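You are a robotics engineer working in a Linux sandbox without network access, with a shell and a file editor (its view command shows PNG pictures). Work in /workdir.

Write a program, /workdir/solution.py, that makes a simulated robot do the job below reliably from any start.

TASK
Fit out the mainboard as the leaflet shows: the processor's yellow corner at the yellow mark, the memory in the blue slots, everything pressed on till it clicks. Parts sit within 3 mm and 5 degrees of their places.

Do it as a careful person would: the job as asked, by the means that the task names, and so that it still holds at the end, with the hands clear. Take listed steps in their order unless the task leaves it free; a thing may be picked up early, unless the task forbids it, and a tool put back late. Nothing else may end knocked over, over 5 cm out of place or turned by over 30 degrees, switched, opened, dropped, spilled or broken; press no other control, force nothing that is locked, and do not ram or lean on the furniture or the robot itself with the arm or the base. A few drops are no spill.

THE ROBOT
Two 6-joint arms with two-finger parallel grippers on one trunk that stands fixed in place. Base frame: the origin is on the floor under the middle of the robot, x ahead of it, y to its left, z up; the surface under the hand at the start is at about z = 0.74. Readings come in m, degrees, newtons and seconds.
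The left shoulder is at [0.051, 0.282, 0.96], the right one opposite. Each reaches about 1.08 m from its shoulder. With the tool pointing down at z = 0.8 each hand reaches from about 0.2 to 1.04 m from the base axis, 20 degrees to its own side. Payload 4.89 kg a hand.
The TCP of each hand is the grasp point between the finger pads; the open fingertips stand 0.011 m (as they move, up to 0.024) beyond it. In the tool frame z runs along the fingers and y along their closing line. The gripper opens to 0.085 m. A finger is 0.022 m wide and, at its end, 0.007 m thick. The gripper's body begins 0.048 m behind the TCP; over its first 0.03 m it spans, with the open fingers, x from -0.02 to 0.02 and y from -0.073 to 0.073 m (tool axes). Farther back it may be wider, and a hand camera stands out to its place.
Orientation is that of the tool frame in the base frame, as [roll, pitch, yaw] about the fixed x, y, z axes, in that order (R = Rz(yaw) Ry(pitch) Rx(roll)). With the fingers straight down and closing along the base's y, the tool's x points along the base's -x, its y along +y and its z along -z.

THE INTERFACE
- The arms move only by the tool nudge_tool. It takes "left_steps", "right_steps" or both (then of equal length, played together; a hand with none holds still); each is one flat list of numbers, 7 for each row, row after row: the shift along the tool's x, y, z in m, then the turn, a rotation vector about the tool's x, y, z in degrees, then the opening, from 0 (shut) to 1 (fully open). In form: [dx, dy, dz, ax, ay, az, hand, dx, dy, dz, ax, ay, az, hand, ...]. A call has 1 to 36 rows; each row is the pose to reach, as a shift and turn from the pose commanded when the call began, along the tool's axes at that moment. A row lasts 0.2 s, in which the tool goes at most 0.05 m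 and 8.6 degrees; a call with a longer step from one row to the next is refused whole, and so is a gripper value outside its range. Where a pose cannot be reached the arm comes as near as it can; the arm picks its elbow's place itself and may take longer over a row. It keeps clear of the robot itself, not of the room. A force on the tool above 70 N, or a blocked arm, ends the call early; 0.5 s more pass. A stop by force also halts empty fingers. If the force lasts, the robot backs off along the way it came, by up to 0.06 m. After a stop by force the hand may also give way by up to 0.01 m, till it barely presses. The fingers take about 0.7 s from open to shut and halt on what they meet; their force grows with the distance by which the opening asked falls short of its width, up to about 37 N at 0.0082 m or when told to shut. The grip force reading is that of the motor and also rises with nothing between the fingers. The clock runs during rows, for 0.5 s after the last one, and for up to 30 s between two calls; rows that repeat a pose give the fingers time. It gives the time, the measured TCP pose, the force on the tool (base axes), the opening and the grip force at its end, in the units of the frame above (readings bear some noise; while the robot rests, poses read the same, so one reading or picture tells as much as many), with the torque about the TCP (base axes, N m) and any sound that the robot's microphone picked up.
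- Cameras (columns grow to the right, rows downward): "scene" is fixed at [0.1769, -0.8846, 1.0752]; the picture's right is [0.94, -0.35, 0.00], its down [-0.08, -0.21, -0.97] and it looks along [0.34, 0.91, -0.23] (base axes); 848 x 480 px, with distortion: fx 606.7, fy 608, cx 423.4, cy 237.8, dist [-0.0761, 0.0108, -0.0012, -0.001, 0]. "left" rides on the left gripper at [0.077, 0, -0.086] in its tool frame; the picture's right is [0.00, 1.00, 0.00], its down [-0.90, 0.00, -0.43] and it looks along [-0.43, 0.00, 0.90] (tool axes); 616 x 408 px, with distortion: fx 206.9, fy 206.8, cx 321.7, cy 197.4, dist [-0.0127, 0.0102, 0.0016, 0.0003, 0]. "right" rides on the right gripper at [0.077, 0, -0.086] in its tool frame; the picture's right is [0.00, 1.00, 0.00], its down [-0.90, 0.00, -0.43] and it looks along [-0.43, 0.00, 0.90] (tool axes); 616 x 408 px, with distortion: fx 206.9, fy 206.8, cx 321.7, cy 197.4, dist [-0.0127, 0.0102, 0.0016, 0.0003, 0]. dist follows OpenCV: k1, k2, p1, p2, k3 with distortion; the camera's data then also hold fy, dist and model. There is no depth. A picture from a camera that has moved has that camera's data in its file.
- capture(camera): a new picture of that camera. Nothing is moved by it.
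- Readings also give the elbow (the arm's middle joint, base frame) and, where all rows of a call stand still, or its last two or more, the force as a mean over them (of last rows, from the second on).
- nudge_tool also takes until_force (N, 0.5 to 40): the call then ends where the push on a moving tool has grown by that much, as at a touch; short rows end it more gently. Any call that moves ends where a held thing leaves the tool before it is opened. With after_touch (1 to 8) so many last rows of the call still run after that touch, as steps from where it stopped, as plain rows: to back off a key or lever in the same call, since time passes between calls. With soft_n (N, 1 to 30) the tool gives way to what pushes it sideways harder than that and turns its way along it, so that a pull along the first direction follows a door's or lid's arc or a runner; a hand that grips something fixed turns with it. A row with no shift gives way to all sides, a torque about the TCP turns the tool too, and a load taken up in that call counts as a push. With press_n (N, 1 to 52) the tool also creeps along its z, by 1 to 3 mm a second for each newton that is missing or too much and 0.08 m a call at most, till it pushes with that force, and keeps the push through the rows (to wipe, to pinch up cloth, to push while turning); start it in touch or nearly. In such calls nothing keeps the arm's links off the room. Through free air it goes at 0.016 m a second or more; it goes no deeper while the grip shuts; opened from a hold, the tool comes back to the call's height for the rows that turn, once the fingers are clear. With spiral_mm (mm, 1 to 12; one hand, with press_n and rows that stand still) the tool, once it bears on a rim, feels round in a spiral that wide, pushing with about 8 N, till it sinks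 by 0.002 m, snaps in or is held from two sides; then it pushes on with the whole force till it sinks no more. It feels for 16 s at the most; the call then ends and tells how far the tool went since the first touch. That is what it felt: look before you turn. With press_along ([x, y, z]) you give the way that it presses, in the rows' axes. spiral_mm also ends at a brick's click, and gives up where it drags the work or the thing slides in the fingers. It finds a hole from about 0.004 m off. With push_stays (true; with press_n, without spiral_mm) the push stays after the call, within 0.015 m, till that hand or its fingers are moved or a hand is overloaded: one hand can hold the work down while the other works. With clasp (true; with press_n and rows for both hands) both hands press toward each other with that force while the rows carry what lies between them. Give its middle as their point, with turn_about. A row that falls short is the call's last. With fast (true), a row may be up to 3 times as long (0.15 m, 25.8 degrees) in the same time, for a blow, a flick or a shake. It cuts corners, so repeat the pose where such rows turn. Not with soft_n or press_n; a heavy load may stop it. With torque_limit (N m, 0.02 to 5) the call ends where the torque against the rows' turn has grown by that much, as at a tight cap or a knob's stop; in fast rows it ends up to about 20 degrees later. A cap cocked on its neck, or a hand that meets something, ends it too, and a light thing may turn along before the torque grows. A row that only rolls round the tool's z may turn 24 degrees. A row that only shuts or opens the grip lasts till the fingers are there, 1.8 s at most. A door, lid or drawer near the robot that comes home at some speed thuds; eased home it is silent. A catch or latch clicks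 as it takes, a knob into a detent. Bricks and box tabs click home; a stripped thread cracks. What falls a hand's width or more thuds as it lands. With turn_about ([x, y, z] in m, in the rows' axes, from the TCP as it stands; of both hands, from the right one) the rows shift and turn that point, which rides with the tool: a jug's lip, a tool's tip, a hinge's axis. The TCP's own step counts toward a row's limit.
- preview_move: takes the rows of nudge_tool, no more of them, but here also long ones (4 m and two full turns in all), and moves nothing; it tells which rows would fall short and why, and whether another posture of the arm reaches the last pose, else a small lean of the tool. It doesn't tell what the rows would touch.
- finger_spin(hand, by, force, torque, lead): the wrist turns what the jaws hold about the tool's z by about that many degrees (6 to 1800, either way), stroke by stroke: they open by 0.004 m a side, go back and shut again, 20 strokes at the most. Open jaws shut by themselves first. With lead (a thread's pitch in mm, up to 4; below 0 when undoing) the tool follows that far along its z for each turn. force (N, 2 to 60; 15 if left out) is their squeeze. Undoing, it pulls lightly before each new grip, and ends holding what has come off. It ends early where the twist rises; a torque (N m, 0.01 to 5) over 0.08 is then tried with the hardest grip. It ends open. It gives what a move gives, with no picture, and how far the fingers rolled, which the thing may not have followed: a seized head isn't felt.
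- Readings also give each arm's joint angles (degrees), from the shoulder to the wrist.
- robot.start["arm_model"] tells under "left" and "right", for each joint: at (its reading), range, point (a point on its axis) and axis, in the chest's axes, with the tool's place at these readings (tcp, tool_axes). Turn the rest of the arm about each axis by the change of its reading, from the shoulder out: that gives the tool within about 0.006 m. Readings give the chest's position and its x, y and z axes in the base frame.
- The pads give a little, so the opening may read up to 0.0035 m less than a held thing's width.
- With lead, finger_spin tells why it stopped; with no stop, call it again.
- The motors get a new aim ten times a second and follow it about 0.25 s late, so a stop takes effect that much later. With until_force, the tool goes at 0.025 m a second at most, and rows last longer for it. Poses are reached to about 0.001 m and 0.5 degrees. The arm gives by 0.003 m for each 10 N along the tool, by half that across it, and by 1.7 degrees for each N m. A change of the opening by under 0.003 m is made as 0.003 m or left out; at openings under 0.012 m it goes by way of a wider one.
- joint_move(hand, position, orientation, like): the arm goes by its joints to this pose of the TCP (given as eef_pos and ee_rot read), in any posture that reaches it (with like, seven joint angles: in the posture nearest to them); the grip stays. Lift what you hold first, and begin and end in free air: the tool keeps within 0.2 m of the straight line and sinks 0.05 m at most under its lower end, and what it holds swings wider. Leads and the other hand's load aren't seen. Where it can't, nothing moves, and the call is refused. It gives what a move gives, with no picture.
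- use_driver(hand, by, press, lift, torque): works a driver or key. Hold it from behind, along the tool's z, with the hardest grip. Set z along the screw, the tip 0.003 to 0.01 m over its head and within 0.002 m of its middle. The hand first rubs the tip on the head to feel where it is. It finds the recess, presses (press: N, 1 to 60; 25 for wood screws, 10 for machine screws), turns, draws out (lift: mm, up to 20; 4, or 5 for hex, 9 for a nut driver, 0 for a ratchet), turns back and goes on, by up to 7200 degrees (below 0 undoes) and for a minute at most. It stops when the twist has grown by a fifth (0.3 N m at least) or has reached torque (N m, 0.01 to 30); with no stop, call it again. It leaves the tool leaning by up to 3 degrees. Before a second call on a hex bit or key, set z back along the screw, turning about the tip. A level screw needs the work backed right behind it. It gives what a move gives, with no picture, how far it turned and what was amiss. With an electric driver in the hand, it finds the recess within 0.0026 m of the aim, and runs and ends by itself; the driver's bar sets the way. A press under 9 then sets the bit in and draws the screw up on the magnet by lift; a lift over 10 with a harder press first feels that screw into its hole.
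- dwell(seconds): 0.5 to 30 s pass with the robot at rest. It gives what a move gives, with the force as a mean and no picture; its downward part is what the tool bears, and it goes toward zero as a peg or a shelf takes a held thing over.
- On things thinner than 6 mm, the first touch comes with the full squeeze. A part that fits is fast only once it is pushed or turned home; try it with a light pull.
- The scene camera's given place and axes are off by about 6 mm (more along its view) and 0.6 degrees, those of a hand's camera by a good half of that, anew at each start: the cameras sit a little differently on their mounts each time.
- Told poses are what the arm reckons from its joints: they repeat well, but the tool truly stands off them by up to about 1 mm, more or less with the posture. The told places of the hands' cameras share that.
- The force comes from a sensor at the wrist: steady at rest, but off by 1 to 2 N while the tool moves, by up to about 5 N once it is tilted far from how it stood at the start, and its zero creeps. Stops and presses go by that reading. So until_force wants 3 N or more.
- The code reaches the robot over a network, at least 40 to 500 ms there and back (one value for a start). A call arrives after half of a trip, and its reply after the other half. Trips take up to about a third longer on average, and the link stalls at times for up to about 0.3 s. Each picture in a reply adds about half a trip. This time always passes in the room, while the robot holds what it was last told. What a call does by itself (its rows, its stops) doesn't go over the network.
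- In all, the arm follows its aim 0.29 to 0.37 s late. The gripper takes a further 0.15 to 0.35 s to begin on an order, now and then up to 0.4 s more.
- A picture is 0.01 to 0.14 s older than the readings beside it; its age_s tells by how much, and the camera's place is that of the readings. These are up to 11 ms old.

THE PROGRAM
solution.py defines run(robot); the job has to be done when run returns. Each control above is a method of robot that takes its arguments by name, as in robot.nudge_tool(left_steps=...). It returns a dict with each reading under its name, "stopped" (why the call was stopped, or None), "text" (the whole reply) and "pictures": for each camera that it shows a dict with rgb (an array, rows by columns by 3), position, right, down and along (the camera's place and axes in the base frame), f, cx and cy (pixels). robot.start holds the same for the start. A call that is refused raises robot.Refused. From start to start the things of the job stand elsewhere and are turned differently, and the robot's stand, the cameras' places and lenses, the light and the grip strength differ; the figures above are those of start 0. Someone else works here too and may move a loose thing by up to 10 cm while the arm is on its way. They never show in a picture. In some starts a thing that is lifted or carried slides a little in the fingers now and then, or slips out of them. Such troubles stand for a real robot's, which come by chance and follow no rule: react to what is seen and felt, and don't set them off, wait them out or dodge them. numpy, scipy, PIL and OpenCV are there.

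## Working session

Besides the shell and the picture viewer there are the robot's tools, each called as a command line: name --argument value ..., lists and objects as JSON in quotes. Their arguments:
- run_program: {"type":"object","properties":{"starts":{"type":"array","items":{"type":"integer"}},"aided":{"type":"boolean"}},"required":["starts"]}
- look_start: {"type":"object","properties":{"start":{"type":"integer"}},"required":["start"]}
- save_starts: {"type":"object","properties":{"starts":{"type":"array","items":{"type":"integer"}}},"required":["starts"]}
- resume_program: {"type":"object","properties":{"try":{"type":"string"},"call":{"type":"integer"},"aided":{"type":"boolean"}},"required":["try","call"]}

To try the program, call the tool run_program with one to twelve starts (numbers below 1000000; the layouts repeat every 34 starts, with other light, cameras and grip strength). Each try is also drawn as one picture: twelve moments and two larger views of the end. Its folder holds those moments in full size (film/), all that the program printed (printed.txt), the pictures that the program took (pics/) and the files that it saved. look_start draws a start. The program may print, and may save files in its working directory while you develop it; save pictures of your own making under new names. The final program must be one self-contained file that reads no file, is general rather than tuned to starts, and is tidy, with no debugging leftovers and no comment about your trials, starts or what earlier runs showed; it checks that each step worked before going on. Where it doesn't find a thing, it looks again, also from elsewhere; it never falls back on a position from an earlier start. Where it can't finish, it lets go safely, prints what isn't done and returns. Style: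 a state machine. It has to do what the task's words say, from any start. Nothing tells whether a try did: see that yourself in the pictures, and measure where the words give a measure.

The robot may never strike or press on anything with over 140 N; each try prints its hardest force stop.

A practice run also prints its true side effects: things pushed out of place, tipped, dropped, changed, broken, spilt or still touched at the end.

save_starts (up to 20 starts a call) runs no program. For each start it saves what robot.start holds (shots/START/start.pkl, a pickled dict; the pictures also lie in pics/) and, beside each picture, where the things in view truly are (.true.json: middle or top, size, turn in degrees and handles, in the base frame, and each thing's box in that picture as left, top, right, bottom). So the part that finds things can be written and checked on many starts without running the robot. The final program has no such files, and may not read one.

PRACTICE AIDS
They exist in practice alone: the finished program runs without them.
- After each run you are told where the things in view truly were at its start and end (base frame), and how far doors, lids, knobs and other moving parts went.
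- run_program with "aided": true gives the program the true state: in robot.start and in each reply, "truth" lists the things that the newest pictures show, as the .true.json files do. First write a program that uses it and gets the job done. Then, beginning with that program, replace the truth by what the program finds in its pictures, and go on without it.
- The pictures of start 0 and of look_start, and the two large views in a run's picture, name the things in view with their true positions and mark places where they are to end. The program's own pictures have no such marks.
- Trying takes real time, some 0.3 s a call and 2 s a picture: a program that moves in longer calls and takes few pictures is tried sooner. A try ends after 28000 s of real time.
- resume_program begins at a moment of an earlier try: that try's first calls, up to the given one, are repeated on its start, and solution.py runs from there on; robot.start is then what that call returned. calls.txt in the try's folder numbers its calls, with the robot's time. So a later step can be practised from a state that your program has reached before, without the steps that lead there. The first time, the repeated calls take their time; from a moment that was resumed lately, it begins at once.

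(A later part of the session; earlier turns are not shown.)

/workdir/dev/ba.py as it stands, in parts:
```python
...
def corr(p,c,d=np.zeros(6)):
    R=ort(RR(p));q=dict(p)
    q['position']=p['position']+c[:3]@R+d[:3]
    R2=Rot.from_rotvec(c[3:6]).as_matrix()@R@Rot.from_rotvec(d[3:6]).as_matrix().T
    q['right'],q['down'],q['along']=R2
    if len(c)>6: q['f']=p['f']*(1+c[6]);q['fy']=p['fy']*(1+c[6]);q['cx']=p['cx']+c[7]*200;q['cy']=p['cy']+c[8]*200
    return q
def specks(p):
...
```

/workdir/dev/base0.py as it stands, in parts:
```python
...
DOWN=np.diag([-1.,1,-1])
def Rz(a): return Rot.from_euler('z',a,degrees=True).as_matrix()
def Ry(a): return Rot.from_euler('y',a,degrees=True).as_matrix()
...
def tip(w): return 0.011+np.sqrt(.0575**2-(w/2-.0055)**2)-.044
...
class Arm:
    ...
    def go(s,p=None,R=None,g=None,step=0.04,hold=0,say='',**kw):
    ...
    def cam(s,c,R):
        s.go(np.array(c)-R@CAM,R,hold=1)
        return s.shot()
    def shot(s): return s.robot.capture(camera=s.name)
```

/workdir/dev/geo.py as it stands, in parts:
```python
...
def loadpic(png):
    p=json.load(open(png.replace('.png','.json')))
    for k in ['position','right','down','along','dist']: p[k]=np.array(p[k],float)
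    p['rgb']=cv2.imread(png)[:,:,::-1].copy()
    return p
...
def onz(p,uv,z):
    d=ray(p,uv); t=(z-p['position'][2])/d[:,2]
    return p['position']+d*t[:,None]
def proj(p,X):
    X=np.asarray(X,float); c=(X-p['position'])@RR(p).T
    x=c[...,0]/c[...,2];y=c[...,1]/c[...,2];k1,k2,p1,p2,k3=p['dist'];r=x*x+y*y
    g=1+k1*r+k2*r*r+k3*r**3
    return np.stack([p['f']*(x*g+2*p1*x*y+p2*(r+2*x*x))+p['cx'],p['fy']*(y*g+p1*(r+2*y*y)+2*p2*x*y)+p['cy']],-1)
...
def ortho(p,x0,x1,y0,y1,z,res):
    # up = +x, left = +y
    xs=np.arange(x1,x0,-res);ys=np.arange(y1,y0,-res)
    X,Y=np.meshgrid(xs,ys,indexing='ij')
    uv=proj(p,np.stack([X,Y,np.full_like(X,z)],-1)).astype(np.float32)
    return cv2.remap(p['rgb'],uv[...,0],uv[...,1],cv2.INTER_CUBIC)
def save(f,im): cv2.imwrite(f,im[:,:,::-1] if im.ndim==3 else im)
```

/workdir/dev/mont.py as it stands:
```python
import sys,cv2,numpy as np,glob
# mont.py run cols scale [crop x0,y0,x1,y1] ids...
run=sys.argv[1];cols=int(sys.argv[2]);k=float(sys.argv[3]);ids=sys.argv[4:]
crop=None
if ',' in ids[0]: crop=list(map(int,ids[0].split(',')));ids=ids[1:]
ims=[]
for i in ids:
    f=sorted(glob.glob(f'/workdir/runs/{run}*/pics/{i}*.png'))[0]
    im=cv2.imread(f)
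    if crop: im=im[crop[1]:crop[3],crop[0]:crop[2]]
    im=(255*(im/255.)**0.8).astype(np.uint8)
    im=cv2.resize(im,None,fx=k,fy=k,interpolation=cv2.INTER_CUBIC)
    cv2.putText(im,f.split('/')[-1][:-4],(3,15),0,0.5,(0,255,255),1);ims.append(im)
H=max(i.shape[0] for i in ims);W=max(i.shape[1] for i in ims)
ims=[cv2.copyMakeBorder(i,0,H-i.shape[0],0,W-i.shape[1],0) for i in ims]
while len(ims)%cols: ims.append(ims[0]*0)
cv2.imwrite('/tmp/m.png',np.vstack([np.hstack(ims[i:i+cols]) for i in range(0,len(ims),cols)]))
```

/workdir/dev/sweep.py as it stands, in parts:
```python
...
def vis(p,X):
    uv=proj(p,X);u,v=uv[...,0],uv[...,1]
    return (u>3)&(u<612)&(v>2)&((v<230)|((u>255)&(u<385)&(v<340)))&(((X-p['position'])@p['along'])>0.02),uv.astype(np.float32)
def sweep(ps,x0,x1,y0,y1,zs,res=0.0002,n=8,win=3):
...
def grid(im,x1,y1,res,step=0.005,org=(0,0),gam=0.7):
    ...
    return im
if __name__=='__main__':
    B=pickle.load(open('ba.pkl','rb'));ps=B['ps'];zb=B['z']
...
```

```bash
cd /workdir; sed -e 's/stopped in row \([0-9]*\) ([a-z]* hand): the force on the tool changed.*/STOP\1/' -e 's/ m \[[^]]*\]//' -e 's/None//' -e 's/right t//' runs/006_start24/printed.txt | awk '/TRUE push pin/{ if ($0 ~ /762/) next } {print}' | head -52 | cut -c1-200
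```

```text
{'name': 'processor', 'centre': [0.463, -0.149, 0.756], 'size': [0.038, 0.038, 0.004], 'yaw': -90.0, 'tilt': 0, 'foot_top_z': [0.754, 0.758]}
===== processor
down  6.3 p [ 0.463  -0.1491  0.7769] err [ 0.  -0.1  0.4] [ 0.2 -0.  -0.1] f [ 0.6 -1.   0.7] w 0.0551 0.1  []
shut  8.4 p [ 0.4633 -0.149   0.7786] err [0.3 0.  2.1] [ 0.3 -0.  -0.1] f [ 0.2 -0.5  4.4] w 0.0319 37.1  []
   TRUE processor [-150. -211.  756.] -90.0 0 [0.754, 0.758]
lift  10.2 p [ 0.4634 -0.1496  0.7962] err [ 0.1 -0.6 -2.4] [-0.1  0.   0. ] f [ 0.8 -0.5 -0.5] w 0.0319 37.4  []
   TRUE processor [-151. -210.  858.] -90.0 0 [0.856, 0.86]
  13.7 p [0.6475 0.0628 0.8795] err [-0.5  1.8 -0.5] [-0.4 -0.1 -0.1] f [ 1.  -0.5  0.7] w 0.0319 37.8  []
over  14.8 p [0.6473 0.0606 0.8074] err [-0.7 -0.4  0.3] [0. 0. 0.] f [ 0.4 -0.7  0.3] w 0.0319 37.9  []
   TRUE processor [ 34.  -1. 785.] -90.0 1 [0.782, 0.787]
aim z 0.7850525468589232
touch  19.9 p [0.6476 0.0606 0.7888] err [-0.4 -0.4  7.7] [0. 0. 0.] f [ 0.7 -1.3  1.1] w 0.0319 37.7 STOP22
   TRUE processor [ 34.  -1. 767.] -90.0 1 [0.764, 0.769]
open  21.3 p [0.6476 0.0606 0.7888] err [0. 0. 0.] [0. 0. 0.] f [ 0.8 -1.2  0.4] w 0.046 0.2  []
up  22.2 p [0.6475 0.0607 0.8189] err [-0.1  0.1  0.1] [0. 0. 0.] f [1.1 0.3 0. ] w 0.046 0.1  []
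   TRUE processor [ 35.  -1. 765.] -90.0 0 [0.763, 0.767]
touch  29.1 p [0.6484 0.0612 0.791 ] err [0.4 0.2 3.9] [0.2 0.3 0.4] f [ 0.6 -0.5  0.6] w 0.0 28.5 STOP16
press  31.9 p [0.6484 0.0614 0.7902] err [ 0.   0.2 -0.8] [ 0.  -0.3 -0.1] f [-7.2 -6.1 28.6] w 0.0 27.6  []
  33.6 p [0.6479 0.0604 0.8035] err [ -0.1  -0.6 -13.6] [ 0.   0.2 -0.2] f [ 1.3 -0.5 -0.5] w 0.0851 0.0  []
   TRUE processor [ 35.  -1. 765.] -90.0 0 [0.763, 0.767]
===== processor heat sink
down  39.7 p [ 0.5766 -0.1866  0.771 ] err [ 0.6  0.4 -0. ] [-0.2 -0.2  0.1] f [ 0.6 -0.4  0.4] w 0.0851 0.0  []
shut  41.8 p [ 0.5765 -0.1865  0.7711] err [0.5 0.5 0.1] [-0.1 -0.1  0.1] f [ 0.6 -0.7  0.2] w 0.0581 37.7  []
   TRUE processor heat sink [ -37. -248.  758.] 136.0 0 [0.74, 0.777]
lift  43.6 p [ 0.576  -0.1867  0.7914] err [0.  0.3 0.4] [-0.1 -0.1  0.1] f [ 0.4 -0.9 -2.1] w 0.0581 37.4  []
   TRUE processor heat sink [ -37. -248.  867.] 136.0 0 [0.849, 0.886]
over  50.0 p [0.6477 0.0614 0.8202] err [-0.3  0.4  0.1] [0.1 0.  0.3] f [ 0.2 -0.7 -1.3] w 0.0581 37.7  []
   TRUE processor heat sink [ 35.   0. 808.] 90.0 0 [0.789, 0.826]
aim z 0.7981192272145599
touch  55.5 p [0.6482 0.0615 0.8006] err [0.2 0.5 6.5] [ 0.  -0.1  0.2] f [ 0.3 -0.7 -1.6] w 0.0581 37.6 STOP24
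   TRUE processor heat sink [ 35.   0. 788.] 90.0 0 [0.77, 0.807]
press  58.5 p [0.6478 0.0609 0.7979] err [-0.4 -0.6 -2.7] [ 0.1 -0.2 -0.1] f [-5.7 -4.9 26. ] w 0.0581 37.5  []
   TRUE processor heat sink [ 35.  -1. 786.] 90.0 0 [0.767, 0.804]
open  60.7 p [0.6475 0.0607 0.798 ] err [-0.3 -0.2  0.1] [0. 0. 0.] f [ 0.5 -0.3  0. ] w 0.0752 0.1  []
up  61.6 p [0.648  0.0616 0.8142] err [  0.2   0.7 -13.7] [0. 0. 0.] f [ 0.7 -0.3  0.6] w 0.0752 0.1  []
   TRUE processor heat sink [ 35.  -1. 786.] 90.0 0 [0.767, 0.804]
===== push pin
down  67.9 p [ 0.6932 -0.2754  0.7935] err [ 0.2 -0.4  1. ] [-0.   0.3  0.1] f [ 0.3 -0.1 -0.4] w 0.0304 0.0  []
shut  69.2 p [ 0.6932 -0.2754  0.7935] err [ 0.2 -0.4  1. ] [-0.1  0.3  0.1] f [ 0.2 -0.5 -0.4] w 0.0122 37.9  []
lift  71.0 p [ 0.6929 -0.2753  0.8134] err [-0.1 -0.3  0.9] [-0.   0.3  0.1] f [ 0.3 -1.1  0.1] w 0.0122 37.6  []
   TRUE push pin [  79. -337.  850.] -90.0 2 [0.831, 0.868]
over  76.2 p [0.6852 0.0981 0.8303] err [-0.3 -0.4  0.2] [ 0.1  0.4 -0. ] f [ 0.8 -0.1  0.4] w 0.0122 37.9  []
   TRUE push pin [ 72.  37. 799.] -45.0 2 [0.781, 0.817]
aim z 0.8080978260458602
touch  80.0 p [0.6859 0.0979 0.8178] err [ 0.4 -0.6 13.7] [-0.1  0.2 -0. ] f [ 1.1 -0.7 -0.6] w 0.0122 37.7 STOP16
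   TRUE push pin [ 73.  36. 787.] -45.0 1 [0.769, 0.805]
press  83.0 p [0.6865 0.0992 0.8051] err [  0.6   1.3 -12.7] [ 0.2 -0.4 -0. ] f [-1.5 -2.6 22.9] w 0.0122 37.4  ['heard: snap']
   TRUE push pin [ 73.  37. 778.] -45.0 1 [0.76, 0.797]
open  84.8 p [0.6864 0.0991 0.8049] err [-0.1 -0.1 -0.2] [ 0.1 -0.1 -0. ] f [ 0.2 -0.5 -0.6] w 0.0201 0.0  []
up  85.7 p [0.6861 0.0978 0.8225] err [ -0.4  -1.4 -12.6] [-0.4  0.1  0. ] f [ 0.6 -1.  -0.1] w 0.0205 0.0  []
   TRUE push pin [ 73.  37. 778.] -45.0 1 [0.76, 0.797]
===== push pin
```

```bash
cd /workdir; grep -E "^(press|touch)" runs/006_start24/printed.txt | sed -e 's/stopped in row \([0-9]*\) ([a-z]* hand): the force on the tool changed.*/STOP\1/' -e 's/ m \[[^]]*\]//' | tail -8; ls runs/006_start24/pics/*right.png | sed 's/.*pics.//;s/_right.png//' | tr '\n' ' '; python3 dev/mont.py 006 4 1.3 170,40,470,340 $(ls runs/006_start24/pics/*right.png | sed 's/.*pics.//;s/.png//' | sed -n '2p;4p;5p;9p;11p;12p;16p;18p;19p;44p;47p;50p')
```

```text
touch right t 104.3 p [0.685  0.024  0.8166] err [-0.5  0.5 12.5] [-0.1  0.4 -0.1] f [ 1.1 -0.1  1.6] w 0.0122 38.0 STOP17
press right t 107.3 p [0.6856 0.0241 0.8038] err [  0.6   0.1 -12.8] [-0.  -0.1 -0. ] f [-5.7 -4.4 24.4] w 0.0122 38.6 None ['heard: snap']
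touch right t 128.3 p [0.6102 0.0977 0.8173] err [-0.3 -0.8 13.2] [ 0.1 -0.3  0.1] f [ 0.1 -1.6  1. ] w 0.0122 37.6 STOP16
press right t 131.3 p [0.6111 0.0979 0.8035] err [  0.9   0.2 -13.8] [ 0.  -0.1  0. ] f [-4.8 -6.2 24.5] w 0.0122 38.2 None ['heard: snap']
touch right t 152.5 p [0.6106 0.0227 0.8169] err [ 0.1 -0.8 12.8] [-0.  -0.  -0.1] f [ 0.7 -0.6 -0.7] w 0.0122 37.3 STOP17
press right t 155.5 p [0.6108 0.0235 0.8047] err [  0.2   0.8 -12.2] [ 0.2 -0.4 -0. ] f [-1.4 -2.5 24.5] w 0.0122 37.6 None ['heard: snap']
touch right t 177.8 p [0.6471 0.0614 0.8216] err [-0.9  0.4  6.5] [-0.2 -0.1  0.2] f [ 0.4 -1.1  1.1] w 0.06 38.3 STOP24
press right t 180.8 p [0.647 0.061 0.82 ] err [-0.1 -0.4 -1.6] [ 0.1 -0.1 -0.1] f [-6.8 -5.9 28.7] w 0.06 38.2 None ['heard: snap']
000 004 008 012 015 018 021 029 034 037 041 045 048 050 054 059 062 066 069 072 074 078 082 086 090 093 096 098 102 106 110 113 117 119 122 125 130 133 136 140 142 145 148 152 156 159 162 165 167 170 174 176 178 180 183 185 187 189 192 
```

View /tmp/m.png

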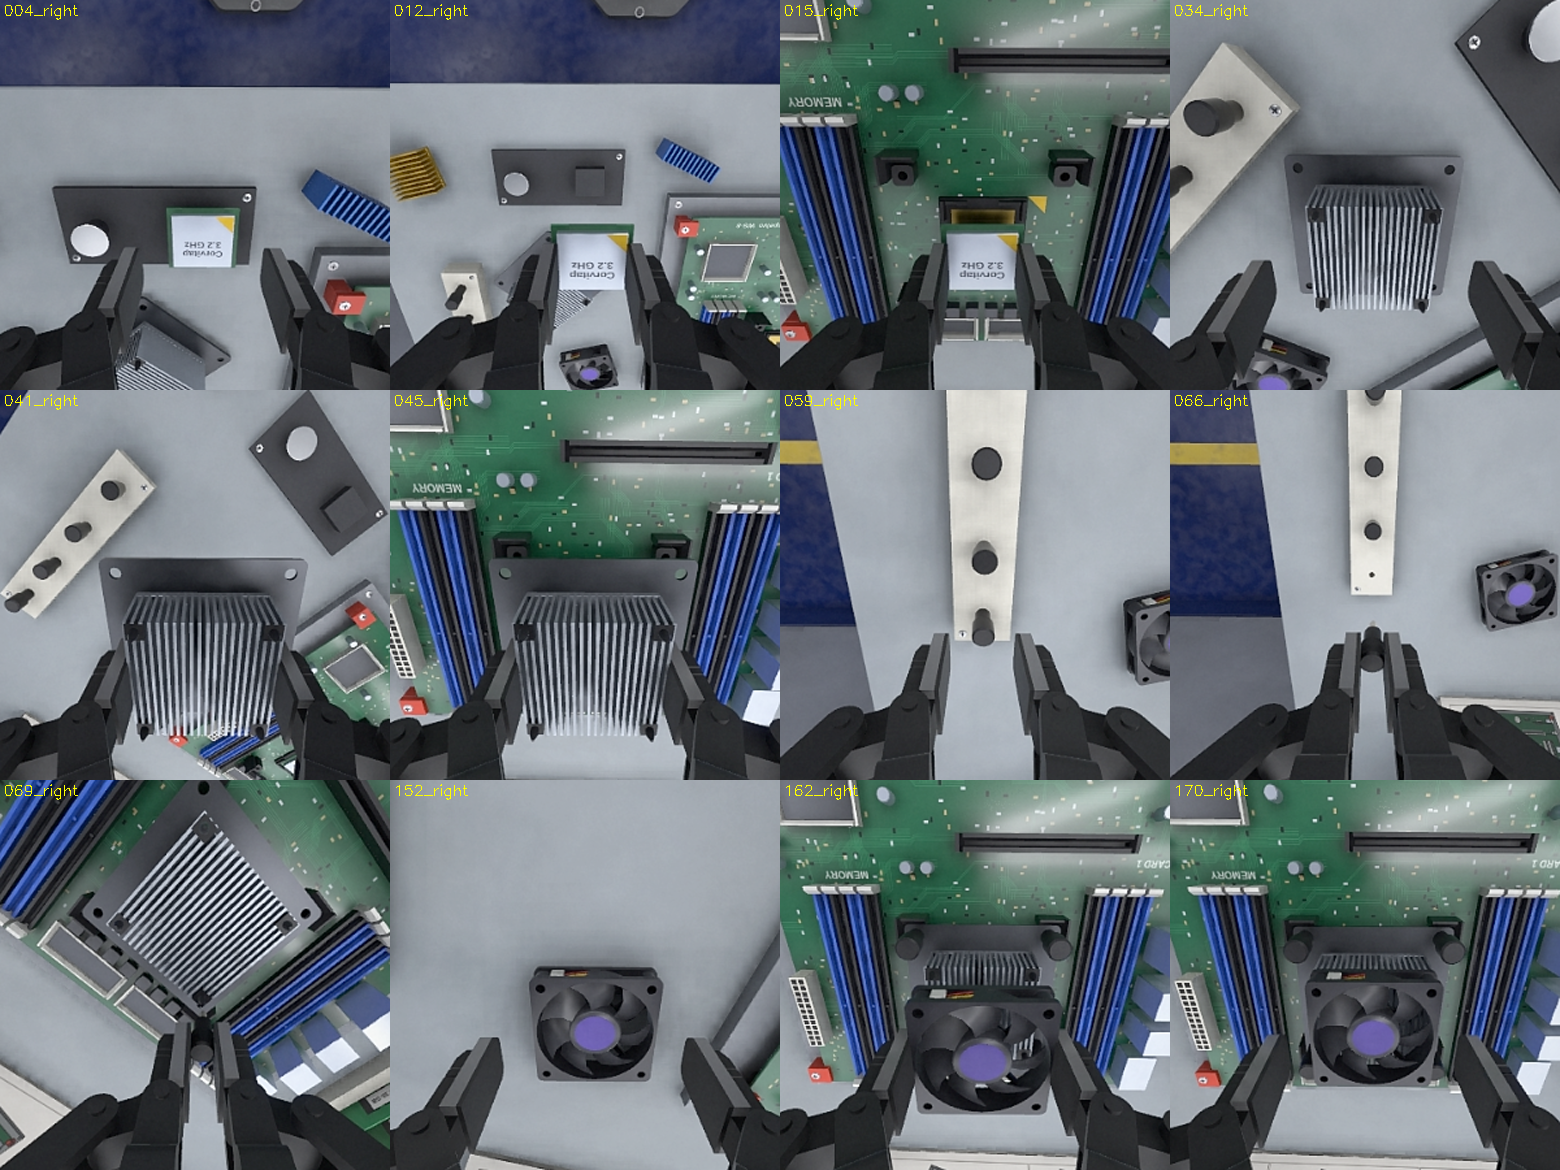

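```bash
cd /workdir/dev; cat > frame.py <<'E'
from sweep import *
from scipy.ndimage import map_coordinates
B=pickle.load(open('ba.pkl','rb'));ps=B['ps'];zb=B['z']
def edge(ps,a,b,r=1.2,minview=None,sign=0):
    # returns per view offset (mm) along left normal, at both halves
    a=np.array(a,float);b=np.array(b,float);t=(b-a)/np.linalg.norm(b-a);n=np.array([-t[1],t[0],0])
    s=np.arange(-r-1,r+1,0.05);out=[]
    for p in ps:
        P=(a+(b-a)*np.linspace(0.15,0.85,25)[:,None])[:,None]+s[None,:,None]*n
        m,uv=vis(p,P/1e3)
        if not m.all(): continue
        g=p['rgb'][...,0].astype(np.float32)
        pr=map_coordinates(g,[uv[...,1],uv[...,0]],order=3).mean(0);d=np.gradient(pr)
        d=np.abs(d) if not sign else d*sign
        d[np.abs(s)>r]=0
        c=(a+b)/2-p['position']*1e3
        out.append((s[d.argmax()],(c@n)/-c[2]))
    o=np.array(out)
    if minview is not None: o=o[(o[:,1]>minview[0])&(o[:,1]<minview[1])]
    return o
def rect(name,cx,cy,hx,hy,z,ps=ps,O=np.array([513,60.9,zb*1e3]),sign=1,view=(-1,0.02)):
    C=[O+[cx+sx*hx,cy+sy*hy,z] for sx,sy in [(1,-1),(1,1),(-1,1),(-1,-1)]];e=[]
    for i in range(4):
        o=edge(ps,C[i],C[(i+1)%4],minview=view,sign=sign);e.append(np.median(o[:,0]) if len(o) else np.nan)
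    print(name,'cx %.2f cy %.2f hx %.2f hy %.2f'%(cx+(e[2]-e[0])/2,cy+(e[3]-e[1])/2,hx-(e[0]+e[2])/2,hy-(e[1]+e[3])/2))
if __name__=='__main__':
    rect('gold',35,0,16.75,16.75,3,view=(-1,1));rect('inner',35,0,7.3,6.3,3,sign=-1,view=(-1,1))
    rect('vrm',104,27,9.8,25,6);rect('vrm',104,-27,9.8,25,6);rect('chip',-78,-84,20.8,20.8,6);rect('tab',-100,-22,6,2.7,3,view=(-1,1))
    rect('trust',-104,18,5.6,11.5,7);rect('card2',-92,66,4.3,14.5,11);rect('card1',-50,32,4.3,46.5,11,sign=-1)
    for x in (-27.2,111.2):
        for y in (76.75,-76.75): rect('latch',x,y,2.2,18,13)
    rect('pcb',0,0,122,122,0,sign=-1)
    print(np.percentile(B['cnt'],[10,30,50,70,90]))
E
python3 frame.py
```

```text
gold cx 35.12 cy -0.70 hx 16.63 hy 16.60
inner cx 35.12 cy -0.69 hx 7.48 hy 6.46
vrm cx 104.09 cy 26.35 hx 9.81 hy 24.85
vrm cx 104.22 cy -27.69 hx 9.78 hy 24.86
chip cx -77.85 cy -84.80 hx 20.85 hy 20.80
tab cx -99.95 cy -22.77 hx 5.65 hy 2.63
trust cx -104.22 cy 17.58 hx 5.63 hy 10.73
card2 cx -91.96 cy 65.31 hx 4.36 hy 14.51
card1 cx -49.92 cy 32.15 hx 4.28 hy 45.45
latch cx -27.15 cy 76.12 hx 1.85 hy 18.08
latch cx -27.14 cy -77.54 hx 1.84 hy 18.16
latch cx 111.06 cy 76.19 hx 2.21 hy 18.09
latch cx 111.19 cy -77.47 hx 2.21 hy 18.08
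pcb cx 0.06 cy -0.44 hx 122.14 hy 122.39
[ 6.  8. 11. 14. 18.]
```

```bash
cd /workdir/dev; cat > marks.py <<'E'
from ba import *
from sweep import grid
B=pickle.load(open('ba.pkl','rb'));ps=B['ps'];zb=B['z'];m=B['m'];cnt=B['cnt']
E=[[] for _ in m];V=np.zeros(len(m))
for p in ps:
    s=specks(p);uv=proj(p,np.c_[m,np.full(len(m),zb)])
    d,j=cKDTree(s).query(uv);v=(uv[:,0]>5)&(uv[:,0]<610)&(uv[:,1]>5)&(uv[:,1]<230);V+=v
    for i in np.nonzero(v&(d<1.5))[0]: E[i].append(d[i])
rate=np.array([len(e) for e in E])/V;err=np.array([np.sqrt(np.mean(np.square(e))) for e in E])
M=m*1e3-[513.1,60.2];a=np.radians(-0.03);M=M@np.array([[np.cos(a),np.sin(a)],[-np.sin(a),np.cos(a)]])
iso=cKDTree(M).query(M,2)[0][:,1]
k=(rate>0.6)&(err<0.2)&(iso>3)
print(k.sum());np.save('marks.npy',M[k]);print(np.round(M[k][np.argsort(M[k][:,0])],1).tolist())
E
python3 marks.py
cat > cal6.py <<'E'
from ba import *
from sweep import *
import sys
M=np.load('marks.npy')/1e3
def calib(ps,O):
    S=[specks(p) for p in ps];x=np.zeros(10)
    def W(x): return np.c_[M,np.zeros(len(M))]@Rot.from_rotvec([0,0,x[9]]).as_matrix().T+O+x[6:9]
    obs=[]
    for p,s in zip(ps,S):
        if len(s)<15: continue
        w=onz(p,s,O[2])[:,:2]-O[:2];D=(M[None]-w[:,None]).reshape(-1,2);D=D[np.abs(D).max(1)<0.015]
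        n=cKDTree(D).query_ball_point(D,0.0012,return_length=True);w2=w+D[n.argmax()]
        if n.max()<8: continue
        for tol in [0.0015,0.0012,0.001,0.0008]:
            d,j=cKDTree(M).query(w2);k=d<tol
            H=np.linalg.lstsq(np.c_[w[k],np.ones(k.sum())],M[j[k]],rcond=None)[0];w2=np.c_[w,np.ones(len(w))]@H
        obs.append((p,j[k],s[k]))
    f=lambda x:np.concatenate([(proj(corr(p,x[:6]),W(x)[j])-s).ravel() for p,j,s in obs]+[x[:6]/0.005,[x[8]/0.0001]])
    r=least_squares(f,x,loss='soft_l1',f_scale=0.3);print(len(obs),np.round(r.x*1e3,2),np.median(np.abs(r.fun)))
    return r.x
if __name__=='__main__':
    fs=sorted(glob.glob('../runs/006_start24/pics/*right.png'))[1:];ps=[loadpic(f) for f in fs]
    O=np.array([0.613,0.0605,0.7596]);x=calib(ps,O)
    P={f[-13:-10]:corr(p,x[:6]) for f,p in zip(fs,ps)};pickle.dump(P,open('r6.pkl','wb'))
    rows=[]
    for c,ks,z in [((-150,-340),['174','176','178'],0.758),((-170,-133),['180','183','185'],0.764),((-178,48),['187','189','192'],0.764)]:
        r=.04;cx,cy=O[:2]+np.array(c)/1e3
        rows.append(np.hstack([grid(ortho(P[k],cx-r+1e-7,cx+r,cy-r+1e-7,cy+r,z,0.0002),cx+r,cy+r,0.0002) for k in ks]))
    save('/tmp/a.png',np.vstack(rows))
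E
python3 cal6.py
```

```text
94
[[-116.2, 67.0], [-115.8, 84.2], [-112.7, 89.3], [-109.7, -110.2], [-109.4, 108.9], [-107.8, -94.5], [-107.4, -70.1], [-103.0, -43.8], [-99.5, -55.1], [-96.7, -1.1], [-96.0, 104.4], [-92.8, -6.6], [-91.8, -39.4], [-90.5, 35.2], [-86.4, 46.2], [-84.6, 35.4], [-82.7, -30.6], [-80.0, -24.3], [-79.8, 32.9], [-78.8, 57.7], [-77.6, 51.8], [-75.9, 106.8], [-74.4, 64.7], [-74.4, -10.6], [-72.2, 109.0], [-71.0, 76.5], [-70.9, 25.9], [-70.2, 39.7], [-69.1, -21.8], [-67.2, 45.9], [-66.0, 79.4], [-64.0, -19.7], [-63.4, 48.4], [-59.9, -30.0], [-57.6, -18.1], [-50.6, -93.9], [-50.0, -90.0], [-49.7, -49.0], [-48.8, -84.6], [-46.9, -89.2], [-45.9, 112.8], [-43.3, -69.6], [-42.7, -75.4], [-40.9, -60.0], [-39.6, 108.8], [-38.5, 1.7], [-35.3, 21.8], [-35.2, -56.8], [-30.6, -47.5], [-29.9, -15.4], [-26.6, -8.8], [-23.1, -14.0], [-16.9, 24.4], [-16.7, 19.6], [-16.5, -9.2], [-14.3, -21.8], [-13.1, -109.4], [-12.7, 18.7], [-7.6, -110.2], [-6.8, 4.5], [-6.5, -16.9], [-1.5, -13.8], [-0.5, -110.1], [-0.1, 4.0], [2.7, -2.1], [8.3, -1.9], [8.7, -52.8], [11.9, 44.3], [13.6, -29.1], [16.4, -40.6], [17.0, -33.7], [18.9, -113.4], [22.4, 47.9], [22.4, -45.4], [26.5, 53.4], [28.8, -49.8], [29.2, 47.2], [33.6, 41.1], [36.7, 30.2], [41.1, 38.4], [41.7, -52.2], [44.6, -49.5], [48.2, -28.0], [52.4, 40.1], [53.4, -29.7], [56.6, 38.4], [63.4, 28.1], [64.3, 34.8], [64.7, 13.7], [74.6, -20.5], [75.5, 0.3], [76.3, -16.6], [81.4, 6.3], [90.2, -110.1]]
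36 [-2.24 -3.47  4.79 -2.41 -1.71  5.95 -0.03  0.26  0.    0.2 ] 0.1964410107740946
```

View /tmp/a.png

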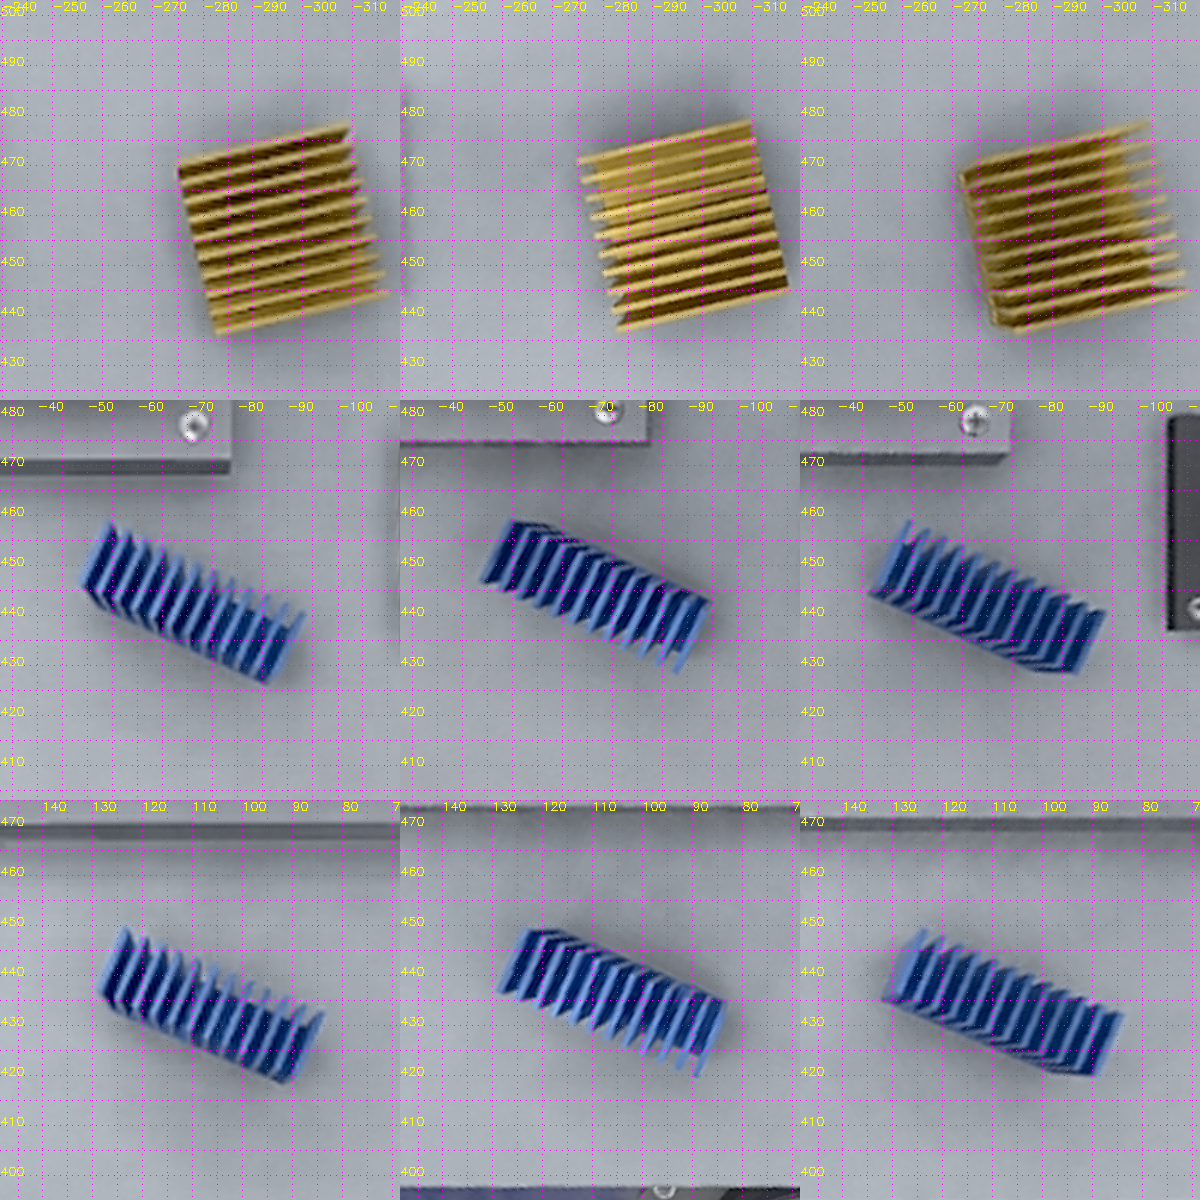

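```bash
cd /workdir
cat dev/base0.py - > solution.py <<'E'
def run(robot):
    O=np.array([0.613,0.0607,0]);ZB=0.7596
    A=Arm(robot,'right');B=Arm(robot,'left')
    def P(x,y,z): return O+np.array([x/1e3,y/1e3,z])
    def tr(r,n,A):
        T=[t for t in r['truth'] if t['name']==n]
        if T:
            t=min(T,key=lambda t:np.linalg.norm(np.array(t['centre'])-A.p))
            print('   TRUE',n,(np.array(t['centre'])-O)*1e3,t['yaw'],t['tilt'],t['foot_top_z'],t['size'])
    def pick(A,n,x,y,zt,yaw,w,op,H=0.88):
        print('=====',n)
        R=Rz(yaw)@DOWN
        A.go(P(x,y,H),R,g=min(1,op/85));A.go(P(x,y,zt+tip(w/1e3)+0.03));r=A.shot();print([t['name'][:4] for t in r['truth']])
        A.go(P(x,y,zt+tip(w/1e3)),until_force=5,say='down')
        tr(A.go(g=0,say='shut'),n,A)
        A.go(A.cp+[0,0,0.02],step=0.005,say='lift');A.go(P(x,y,H));tr(A.shot(),n,A)
    def place(A,n,x,y,zt,yaw,w,op,press=0,H=0.88,dy=0):
        R=Rz(yaw)@DOWN;z=zt+tip(w/1e3)
        A.go(P(x,y,H),R);A.go(P(x,y,z+0.02),say='over');tr(A.shot(),n,A)
        print('aim z',z)
        tr(A.go(P(x,y,z-0.004),step=0.001,until_force=4,say='touch'),n,A)
        if press:
            tr(A.go(P(x,y,z-0.025),step=0.0015,until_force=press,say='press'),n,A)
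        A.go(g=min(1,op/85),say='open');A.go(A.cp+[0,0,0.03],step=0.005,say='up');tr(A.shot(),n,A)
        A.go(P(x,y,H),R)
    def push(A,n,x,y,z,yaw,f=28):
        R=Rz(yaw)@DOWN
        A.go(P(x,y,z+0.035),R,g=0);A.go(P(x,y,z+0.020),step=0.001,until_force=4,say='touch')
        A.go(P(x,y,z),step=0.0015,until_force=f,say='press');A.go(P(x,y,z+0.05),R);tr(A.shot(),n,A);A.go(P(x,y,0.88),R)
    def show(B,A,dz=0.03):
        B.go(P(-20,120,0.97),DOWN)
        R=Rz(-90)@Ry(70)@DOWN
        A.cam(P(-20,120,0.97-dz)-R[:,2]*0.125,R)
    def away(A): A.go(P(-20,-300,1.0),Rz(-90)@Ry(30)@DOWN)
    pick(A,'chipset heat sink',457.85-613,-296.3-60.7,0.747,-77.2,35,50)
    place(A,'chipset heat sink',-78,-84,ZB+0.003+0.007,0,35,45,28)
    pick(A,'narrow heat sink',443.6-613,-71.5-60.7,0.753,-24.5,14,26)
    place(A,'narrow heat sink',104,-27,ZB+0.003+0.013,0,14,20,28)
    away(A)
    pick(B,'narrow heat sink',434.5-613,106.35-60.7,0.753,-23,14,26)
    place(B,'narrow heat sink',104,27,ZB+0.003+0.013,0,14,20,28)
E
python3 - <<'E'
s=open('/workdir/solution.py').read()
s=s.replace("0.753,-24.5,14,26","0.753,65.5,14,26").replace("104,-27,ZB+0.003+0.013,0,","104,-27,ZB+0.003+0.013,90,").replace("0.753,-23,14,26","0.753,-113,14,26").replace("104,27,ZB+0.003+0.013,0,","104,27,ZB+0.003+0.013,-90,")
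s+='''    for i,y in enumerate([-91,-72,91,72]):
        pick(B,'memory stick',60,200+36*i,0.763,0,4,16)
        if i==0: show(B,A);away(A)
        place(B,'memory stick',42,y,ZB+0.0025+0.019,0,4,9,28)
    pick(B,'security module',-145,186,0.760,-90,4,16,0.9)
    show(B,A);away(A)
    place(B,'security module',-104,18,ZB+0.002+0.017,-90,4,12,28)
    B.go(P(-100,250,1.0))
    pick(A,'coin cell',-150,-270,0.7535,0,20,32)
    place(A,'coin cell',-100,-22,ZB+0.0025,90,20,26)
    push(A,'coin cell',-100,-22,ZB+0.0062,90)
    away(A)
    pick(B,'red video card',-85,310,0.795,-90,2,16,0.94)
    show(B,A,0.05);away(A)
'''
open('/workdir/solution.py','w').write(s)
E
cd dev; cat > rk.py <<'E'
from cal6 import *
fs=sorted(glob.glob('../runs/005_start23/pics/*left.png'))[1:];ps=[loadpic(f) for f in fs]
O=np.array([0.513,-0.0395,0.7596]);x=calib(ps,O);O=O+x[6:9]
P={f[-12:-9]:corr(p,x[:6]) for f,p in zip(fs,ps)}
for p in P.values(): p['position']=p['position']-[O[0],O[1],0]
pickle.dump(P,open('r5l.pkl','wb'))
def T(name,*a):
    ks=a[0::3];uv=[((u%520)/1.3+120-0.12,(v%364)/1.3-0.12) for u,v in zip(a[1::3],a[2::3])]
    X=tri([P[k] for k in ks],uv);print(name,np.round(X*1e3,1),[np.round(proj(P[k],X)-q,1) for k,q in zip(ks,uv)])
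T('red top corner','167',1137,574,'169',112,972,'178',284,1349)
T('blue top corner','167',1216,437,'169',169,861,'178',354,1229)
T('mod top','167',1130,439,'169',67,822,'178',272,1221)
T('red cooler','167',1172,548,'169',142,948)
T('rack corner','167',1123,392,'178',258,1176)
E
python3 rk.py
```

```text
13 [-0.75 -1.22  2.78 -3.6   4.54 -4.33  0.55 -0.68  0.1   0.08] 0.10492385447068386
red top corner [-82.7 185.2 807. ] [array([-0.5,  0.4]), array([-0.3, -0.9]), array([0.6, 0.5])]
blue top corner [-139.9  225.3  787. ] [array([-3.7,  6.2]), array([-4.9, -9.7]), array([7.2, 2.6])]
mod top [-145.3  178.9  771.3] [array([0.2, 0. ]), array([-0.6, -0.3]), array([0.1, 0.3])]
red cooler [-94.4 204.  801.5] [array([1.1, 0.1]), array([-1. ,  0.2])]
rack corner [-169.6  171.   752.6] [array([0. , 0.2]), array([ 0. , -0.2])]
```

```bash
cd /workdir; python3 - <<'E'
s=open('/workdir/solution.py').read()
s=s[:s.index("    pick(B,'red video")]
s+='''    pick(B,'blue network card',-140,284,0.780,-90,2,18,0.94)
    show(B,A,0.04);away(A)
    place(B,'blue network card',-92,66,ZB+0.003+0.036,-90,2,14,28,0.94)
    pick(B,'red video card',-88.2,250,0.790,-90,14,30,0.94)
    show(B,A,0.05);away(A)
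    place(B,'red video card',-50-6,32,ZB+0.003+0.046,-90,14,24,28,0.94)
'''
open('/workdir/solution.py','w').write(s)
E
```

```text
(no output)
```

resume_program --try "runs/006_start24" --call 163 --aided true

```text
start 24: the program ran to its end; ended at 558 s after 211 calls; force stops 0; side effects: none; picture: runs/007_start24/film.png
truly, at the start (base frame, m): processor middle [0.463, -0.149, 0.756], turned -90.0 degrees; processor heat sink middle [0.576, -0.187, 0.758], turned 136.0 degrees; coin cell middle [0.463, -0.209, 0.756], turned -90.0 degrees; push pin middle [0.573, -0.275, 0.762], turned -90.0 degrees; push pin middle [0.613, -0.275, 0.762], turned -90.0 degrees; push pin middle [0.653, -0.275, 0.762], turned -90.0 degrees; push pin middle [0.693, -0.275, 0.762], turned -90.0 degrees; cooler fan middle [0.711, -0.148, 0.747], turned -74.0 degrees; memory stick middle [0.673, 0.369, 0.76], turned -90.0 degrees; memory stick middle [0.673, 0.333, 0.76], turned -90.0 degrees; memory stick middle [0.673, 0.297, 0.76], turned -90.0 degrees; memory stick middle [0.673, 0.261, 0.76], turned -90.0 degrees; red video card middle [0.524, 0.323, 0.784], turned -90.0 degrees; blue network card middle [0.466, 0.335, 0.784], turned -90.0 degrees; security module middle [0.468, 0.247, 0.757], turned -90.0 degrees; narrow heat sink middle [0.444, -0.072, 0.752], turned -115.0 degrees
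truly, at the end (base frame, m): processor heat sink middle [0.648, 0.06, 0.786], turned 90.0 degrees; coin cell middle [0.513, 0.038, 0.765], turned -1.0 degrees; push pin middle [0.611, 0.023, 0.778], turned -45.0 degrees; push pin middle [0.611, 0.098, 0.778], turned -135.0 degrees; push pin middle [0.686, 0.023, 0.778], turned -135.0 degrees; push pin middle [0.686, 0.098, 0.778], turned -45.0 degrees; cooler fan middle [0.648, 0.06, 0.806], turned -90.0 degrees; memory stick middle [0.655, 0.132, 0.778], turned -90.0 degrees; memory stick middle [0.655, 0.154, 0.778], turned -90.0 degrees; memory stick middle [0.655, -0.012, 0.778], turned -90.0 degrees; memory stick middle [0.655, -0.033, 0.778], turned -90.0 degrees; red video card middle [0.552, 0.104, 0.805], turned -91.0 degrees; blue network card middle [0.516, 0.116, 0.803], turned -90.0 degrees; security module middle [0.509, 0.078, 0.776], turned -90.0 degrees; narrow heat sink middle [0.717, 0.033, 0.774], turned -90.0 degrees; narrow heat sink middle [0.717, 0.087, 0.774], turned -90.0 degrees
0 [0.763, 0.843] [0.088, 0.016, 0.08]
===== red video card
['proc', 'proc', 'coin', 'push', 'push', 'push', 'cool', 'memo', 'memo', 'memo', 'memo', 'red ', 'blue', 'secu', 'narr', 'narr']
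down left t 528.9 p [0.5252 0.3108 0.8134] err [ 0.4  0.1 -1.1] [-0.3  0.3 -0.2] f [0.1 0.2 0.4] m [0.02 0.   0.  ] w 0.03 0.0 None []
shut left t 530.2 p [0.5251 0.3108 0.8133] err [ 0.3  0.1 -1.2] [-0.3  0.4 -0.2] f [-0.8  0.5  0.9] m [-0.06 -0.05  0.03] w 0.0129 38.3 None []
   TRUE red video card [-88.  262.3 784. ] -90.0 1 [0.744, 0.824] [0.156, 0.016, 0.08]
lift left t 531.9 p [0.5249 0.3104 0.8341] err [ 0.1 -0.3 -0.4] [-0.3  0.3 -0.2] f [ 0.   0.3 -1.4] m [-0.01  0.03 -0.02] w 0.0129 37.8 None []
   TRUE red video card [-88.  262.3 910. ] -90.0 1 [0.869, 0.95] [0.156, 0.016, 0.08]
over left t 546.5 p [0.5571 0.0927 0.8523] err [ 0.1  0.  -0.8] [-0.3  0.  -0. ] f [-0.6  0.  -0.8] m [ 0.01 -0.06  0.  ] w 0.0129 38.4 None []
   TRUE red video card [-56.   44.3 823. ] -90.0 0 [0.783, 0.863] [0.156, 0.016, 0.08]
aim z 0.8330804314527998
touch left t 550.5 p [0.5569 0.0929 0.8403] err [-0.1  0.2 11.2] [-0.4 -0.  -0. ] f [0.  0.3 0.7] m [-0.06  0.   -0.03] w 0.0129 37.7 stopped in row 17 (left hand): the force on the tool changed by as much as was asked; the commanded pose now lies on the row's line, as far along as the tool got ["stopped in row 17 (left hand): the force on the tool changed by as much as was asked; the commanded pose now lies on the row's line, as far along as the tool got"]
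   TRUE red video card [-56.   44.3 811. ] -90.0 0 [0.771, 0.851] [0.156, 0.016, 0.08]
press left t 553.7 p [0.5575 0.093  0.8356] err [ 0.5  0.3 27.5] [ 0.2  0.2 -0. ] f [0.1 0.5 1.3] m [-0.02 -0.03 -0.01] w 0.0129 37.4 stopped in row 13 (left hand): the force on the tool changed by as much as was asked; the commanded pose now lies on the row's line, as far along as the tool got ["stopped in row 13 (left hand): the force on the tool changed by as much as was asked; the commanded pose now lies on the row's line, as far along as the tool got"]
   TRUE red video card [-56.   43.3 806. ] -90.0 5 [0.759, 0.853] [0.156, 0.016, 0.08]
open left t 555.0 p [0.5574 0.0929 0.8356] err [-0.1 -0.1  0. ] [ 0.  -0.1  0. ] f [-0.3  0.4  0.6] m [-0.03 -0.03 -0.02] w 0.0239 0.3 None []
up left t 557.1 p [0.5572 0.0928 0.8654] err [-0.3 -0.2 -0.2] [0. 0. 0.] f [-0.2  0.  -0.4] m [0.03 0.   0.01] w 0.0239 0.0 None []
   TRUE red video card [-61.   43.3 805. ] -91.0 9 [0.758, 0.852] [0.156, 0.016, 0.08]
```

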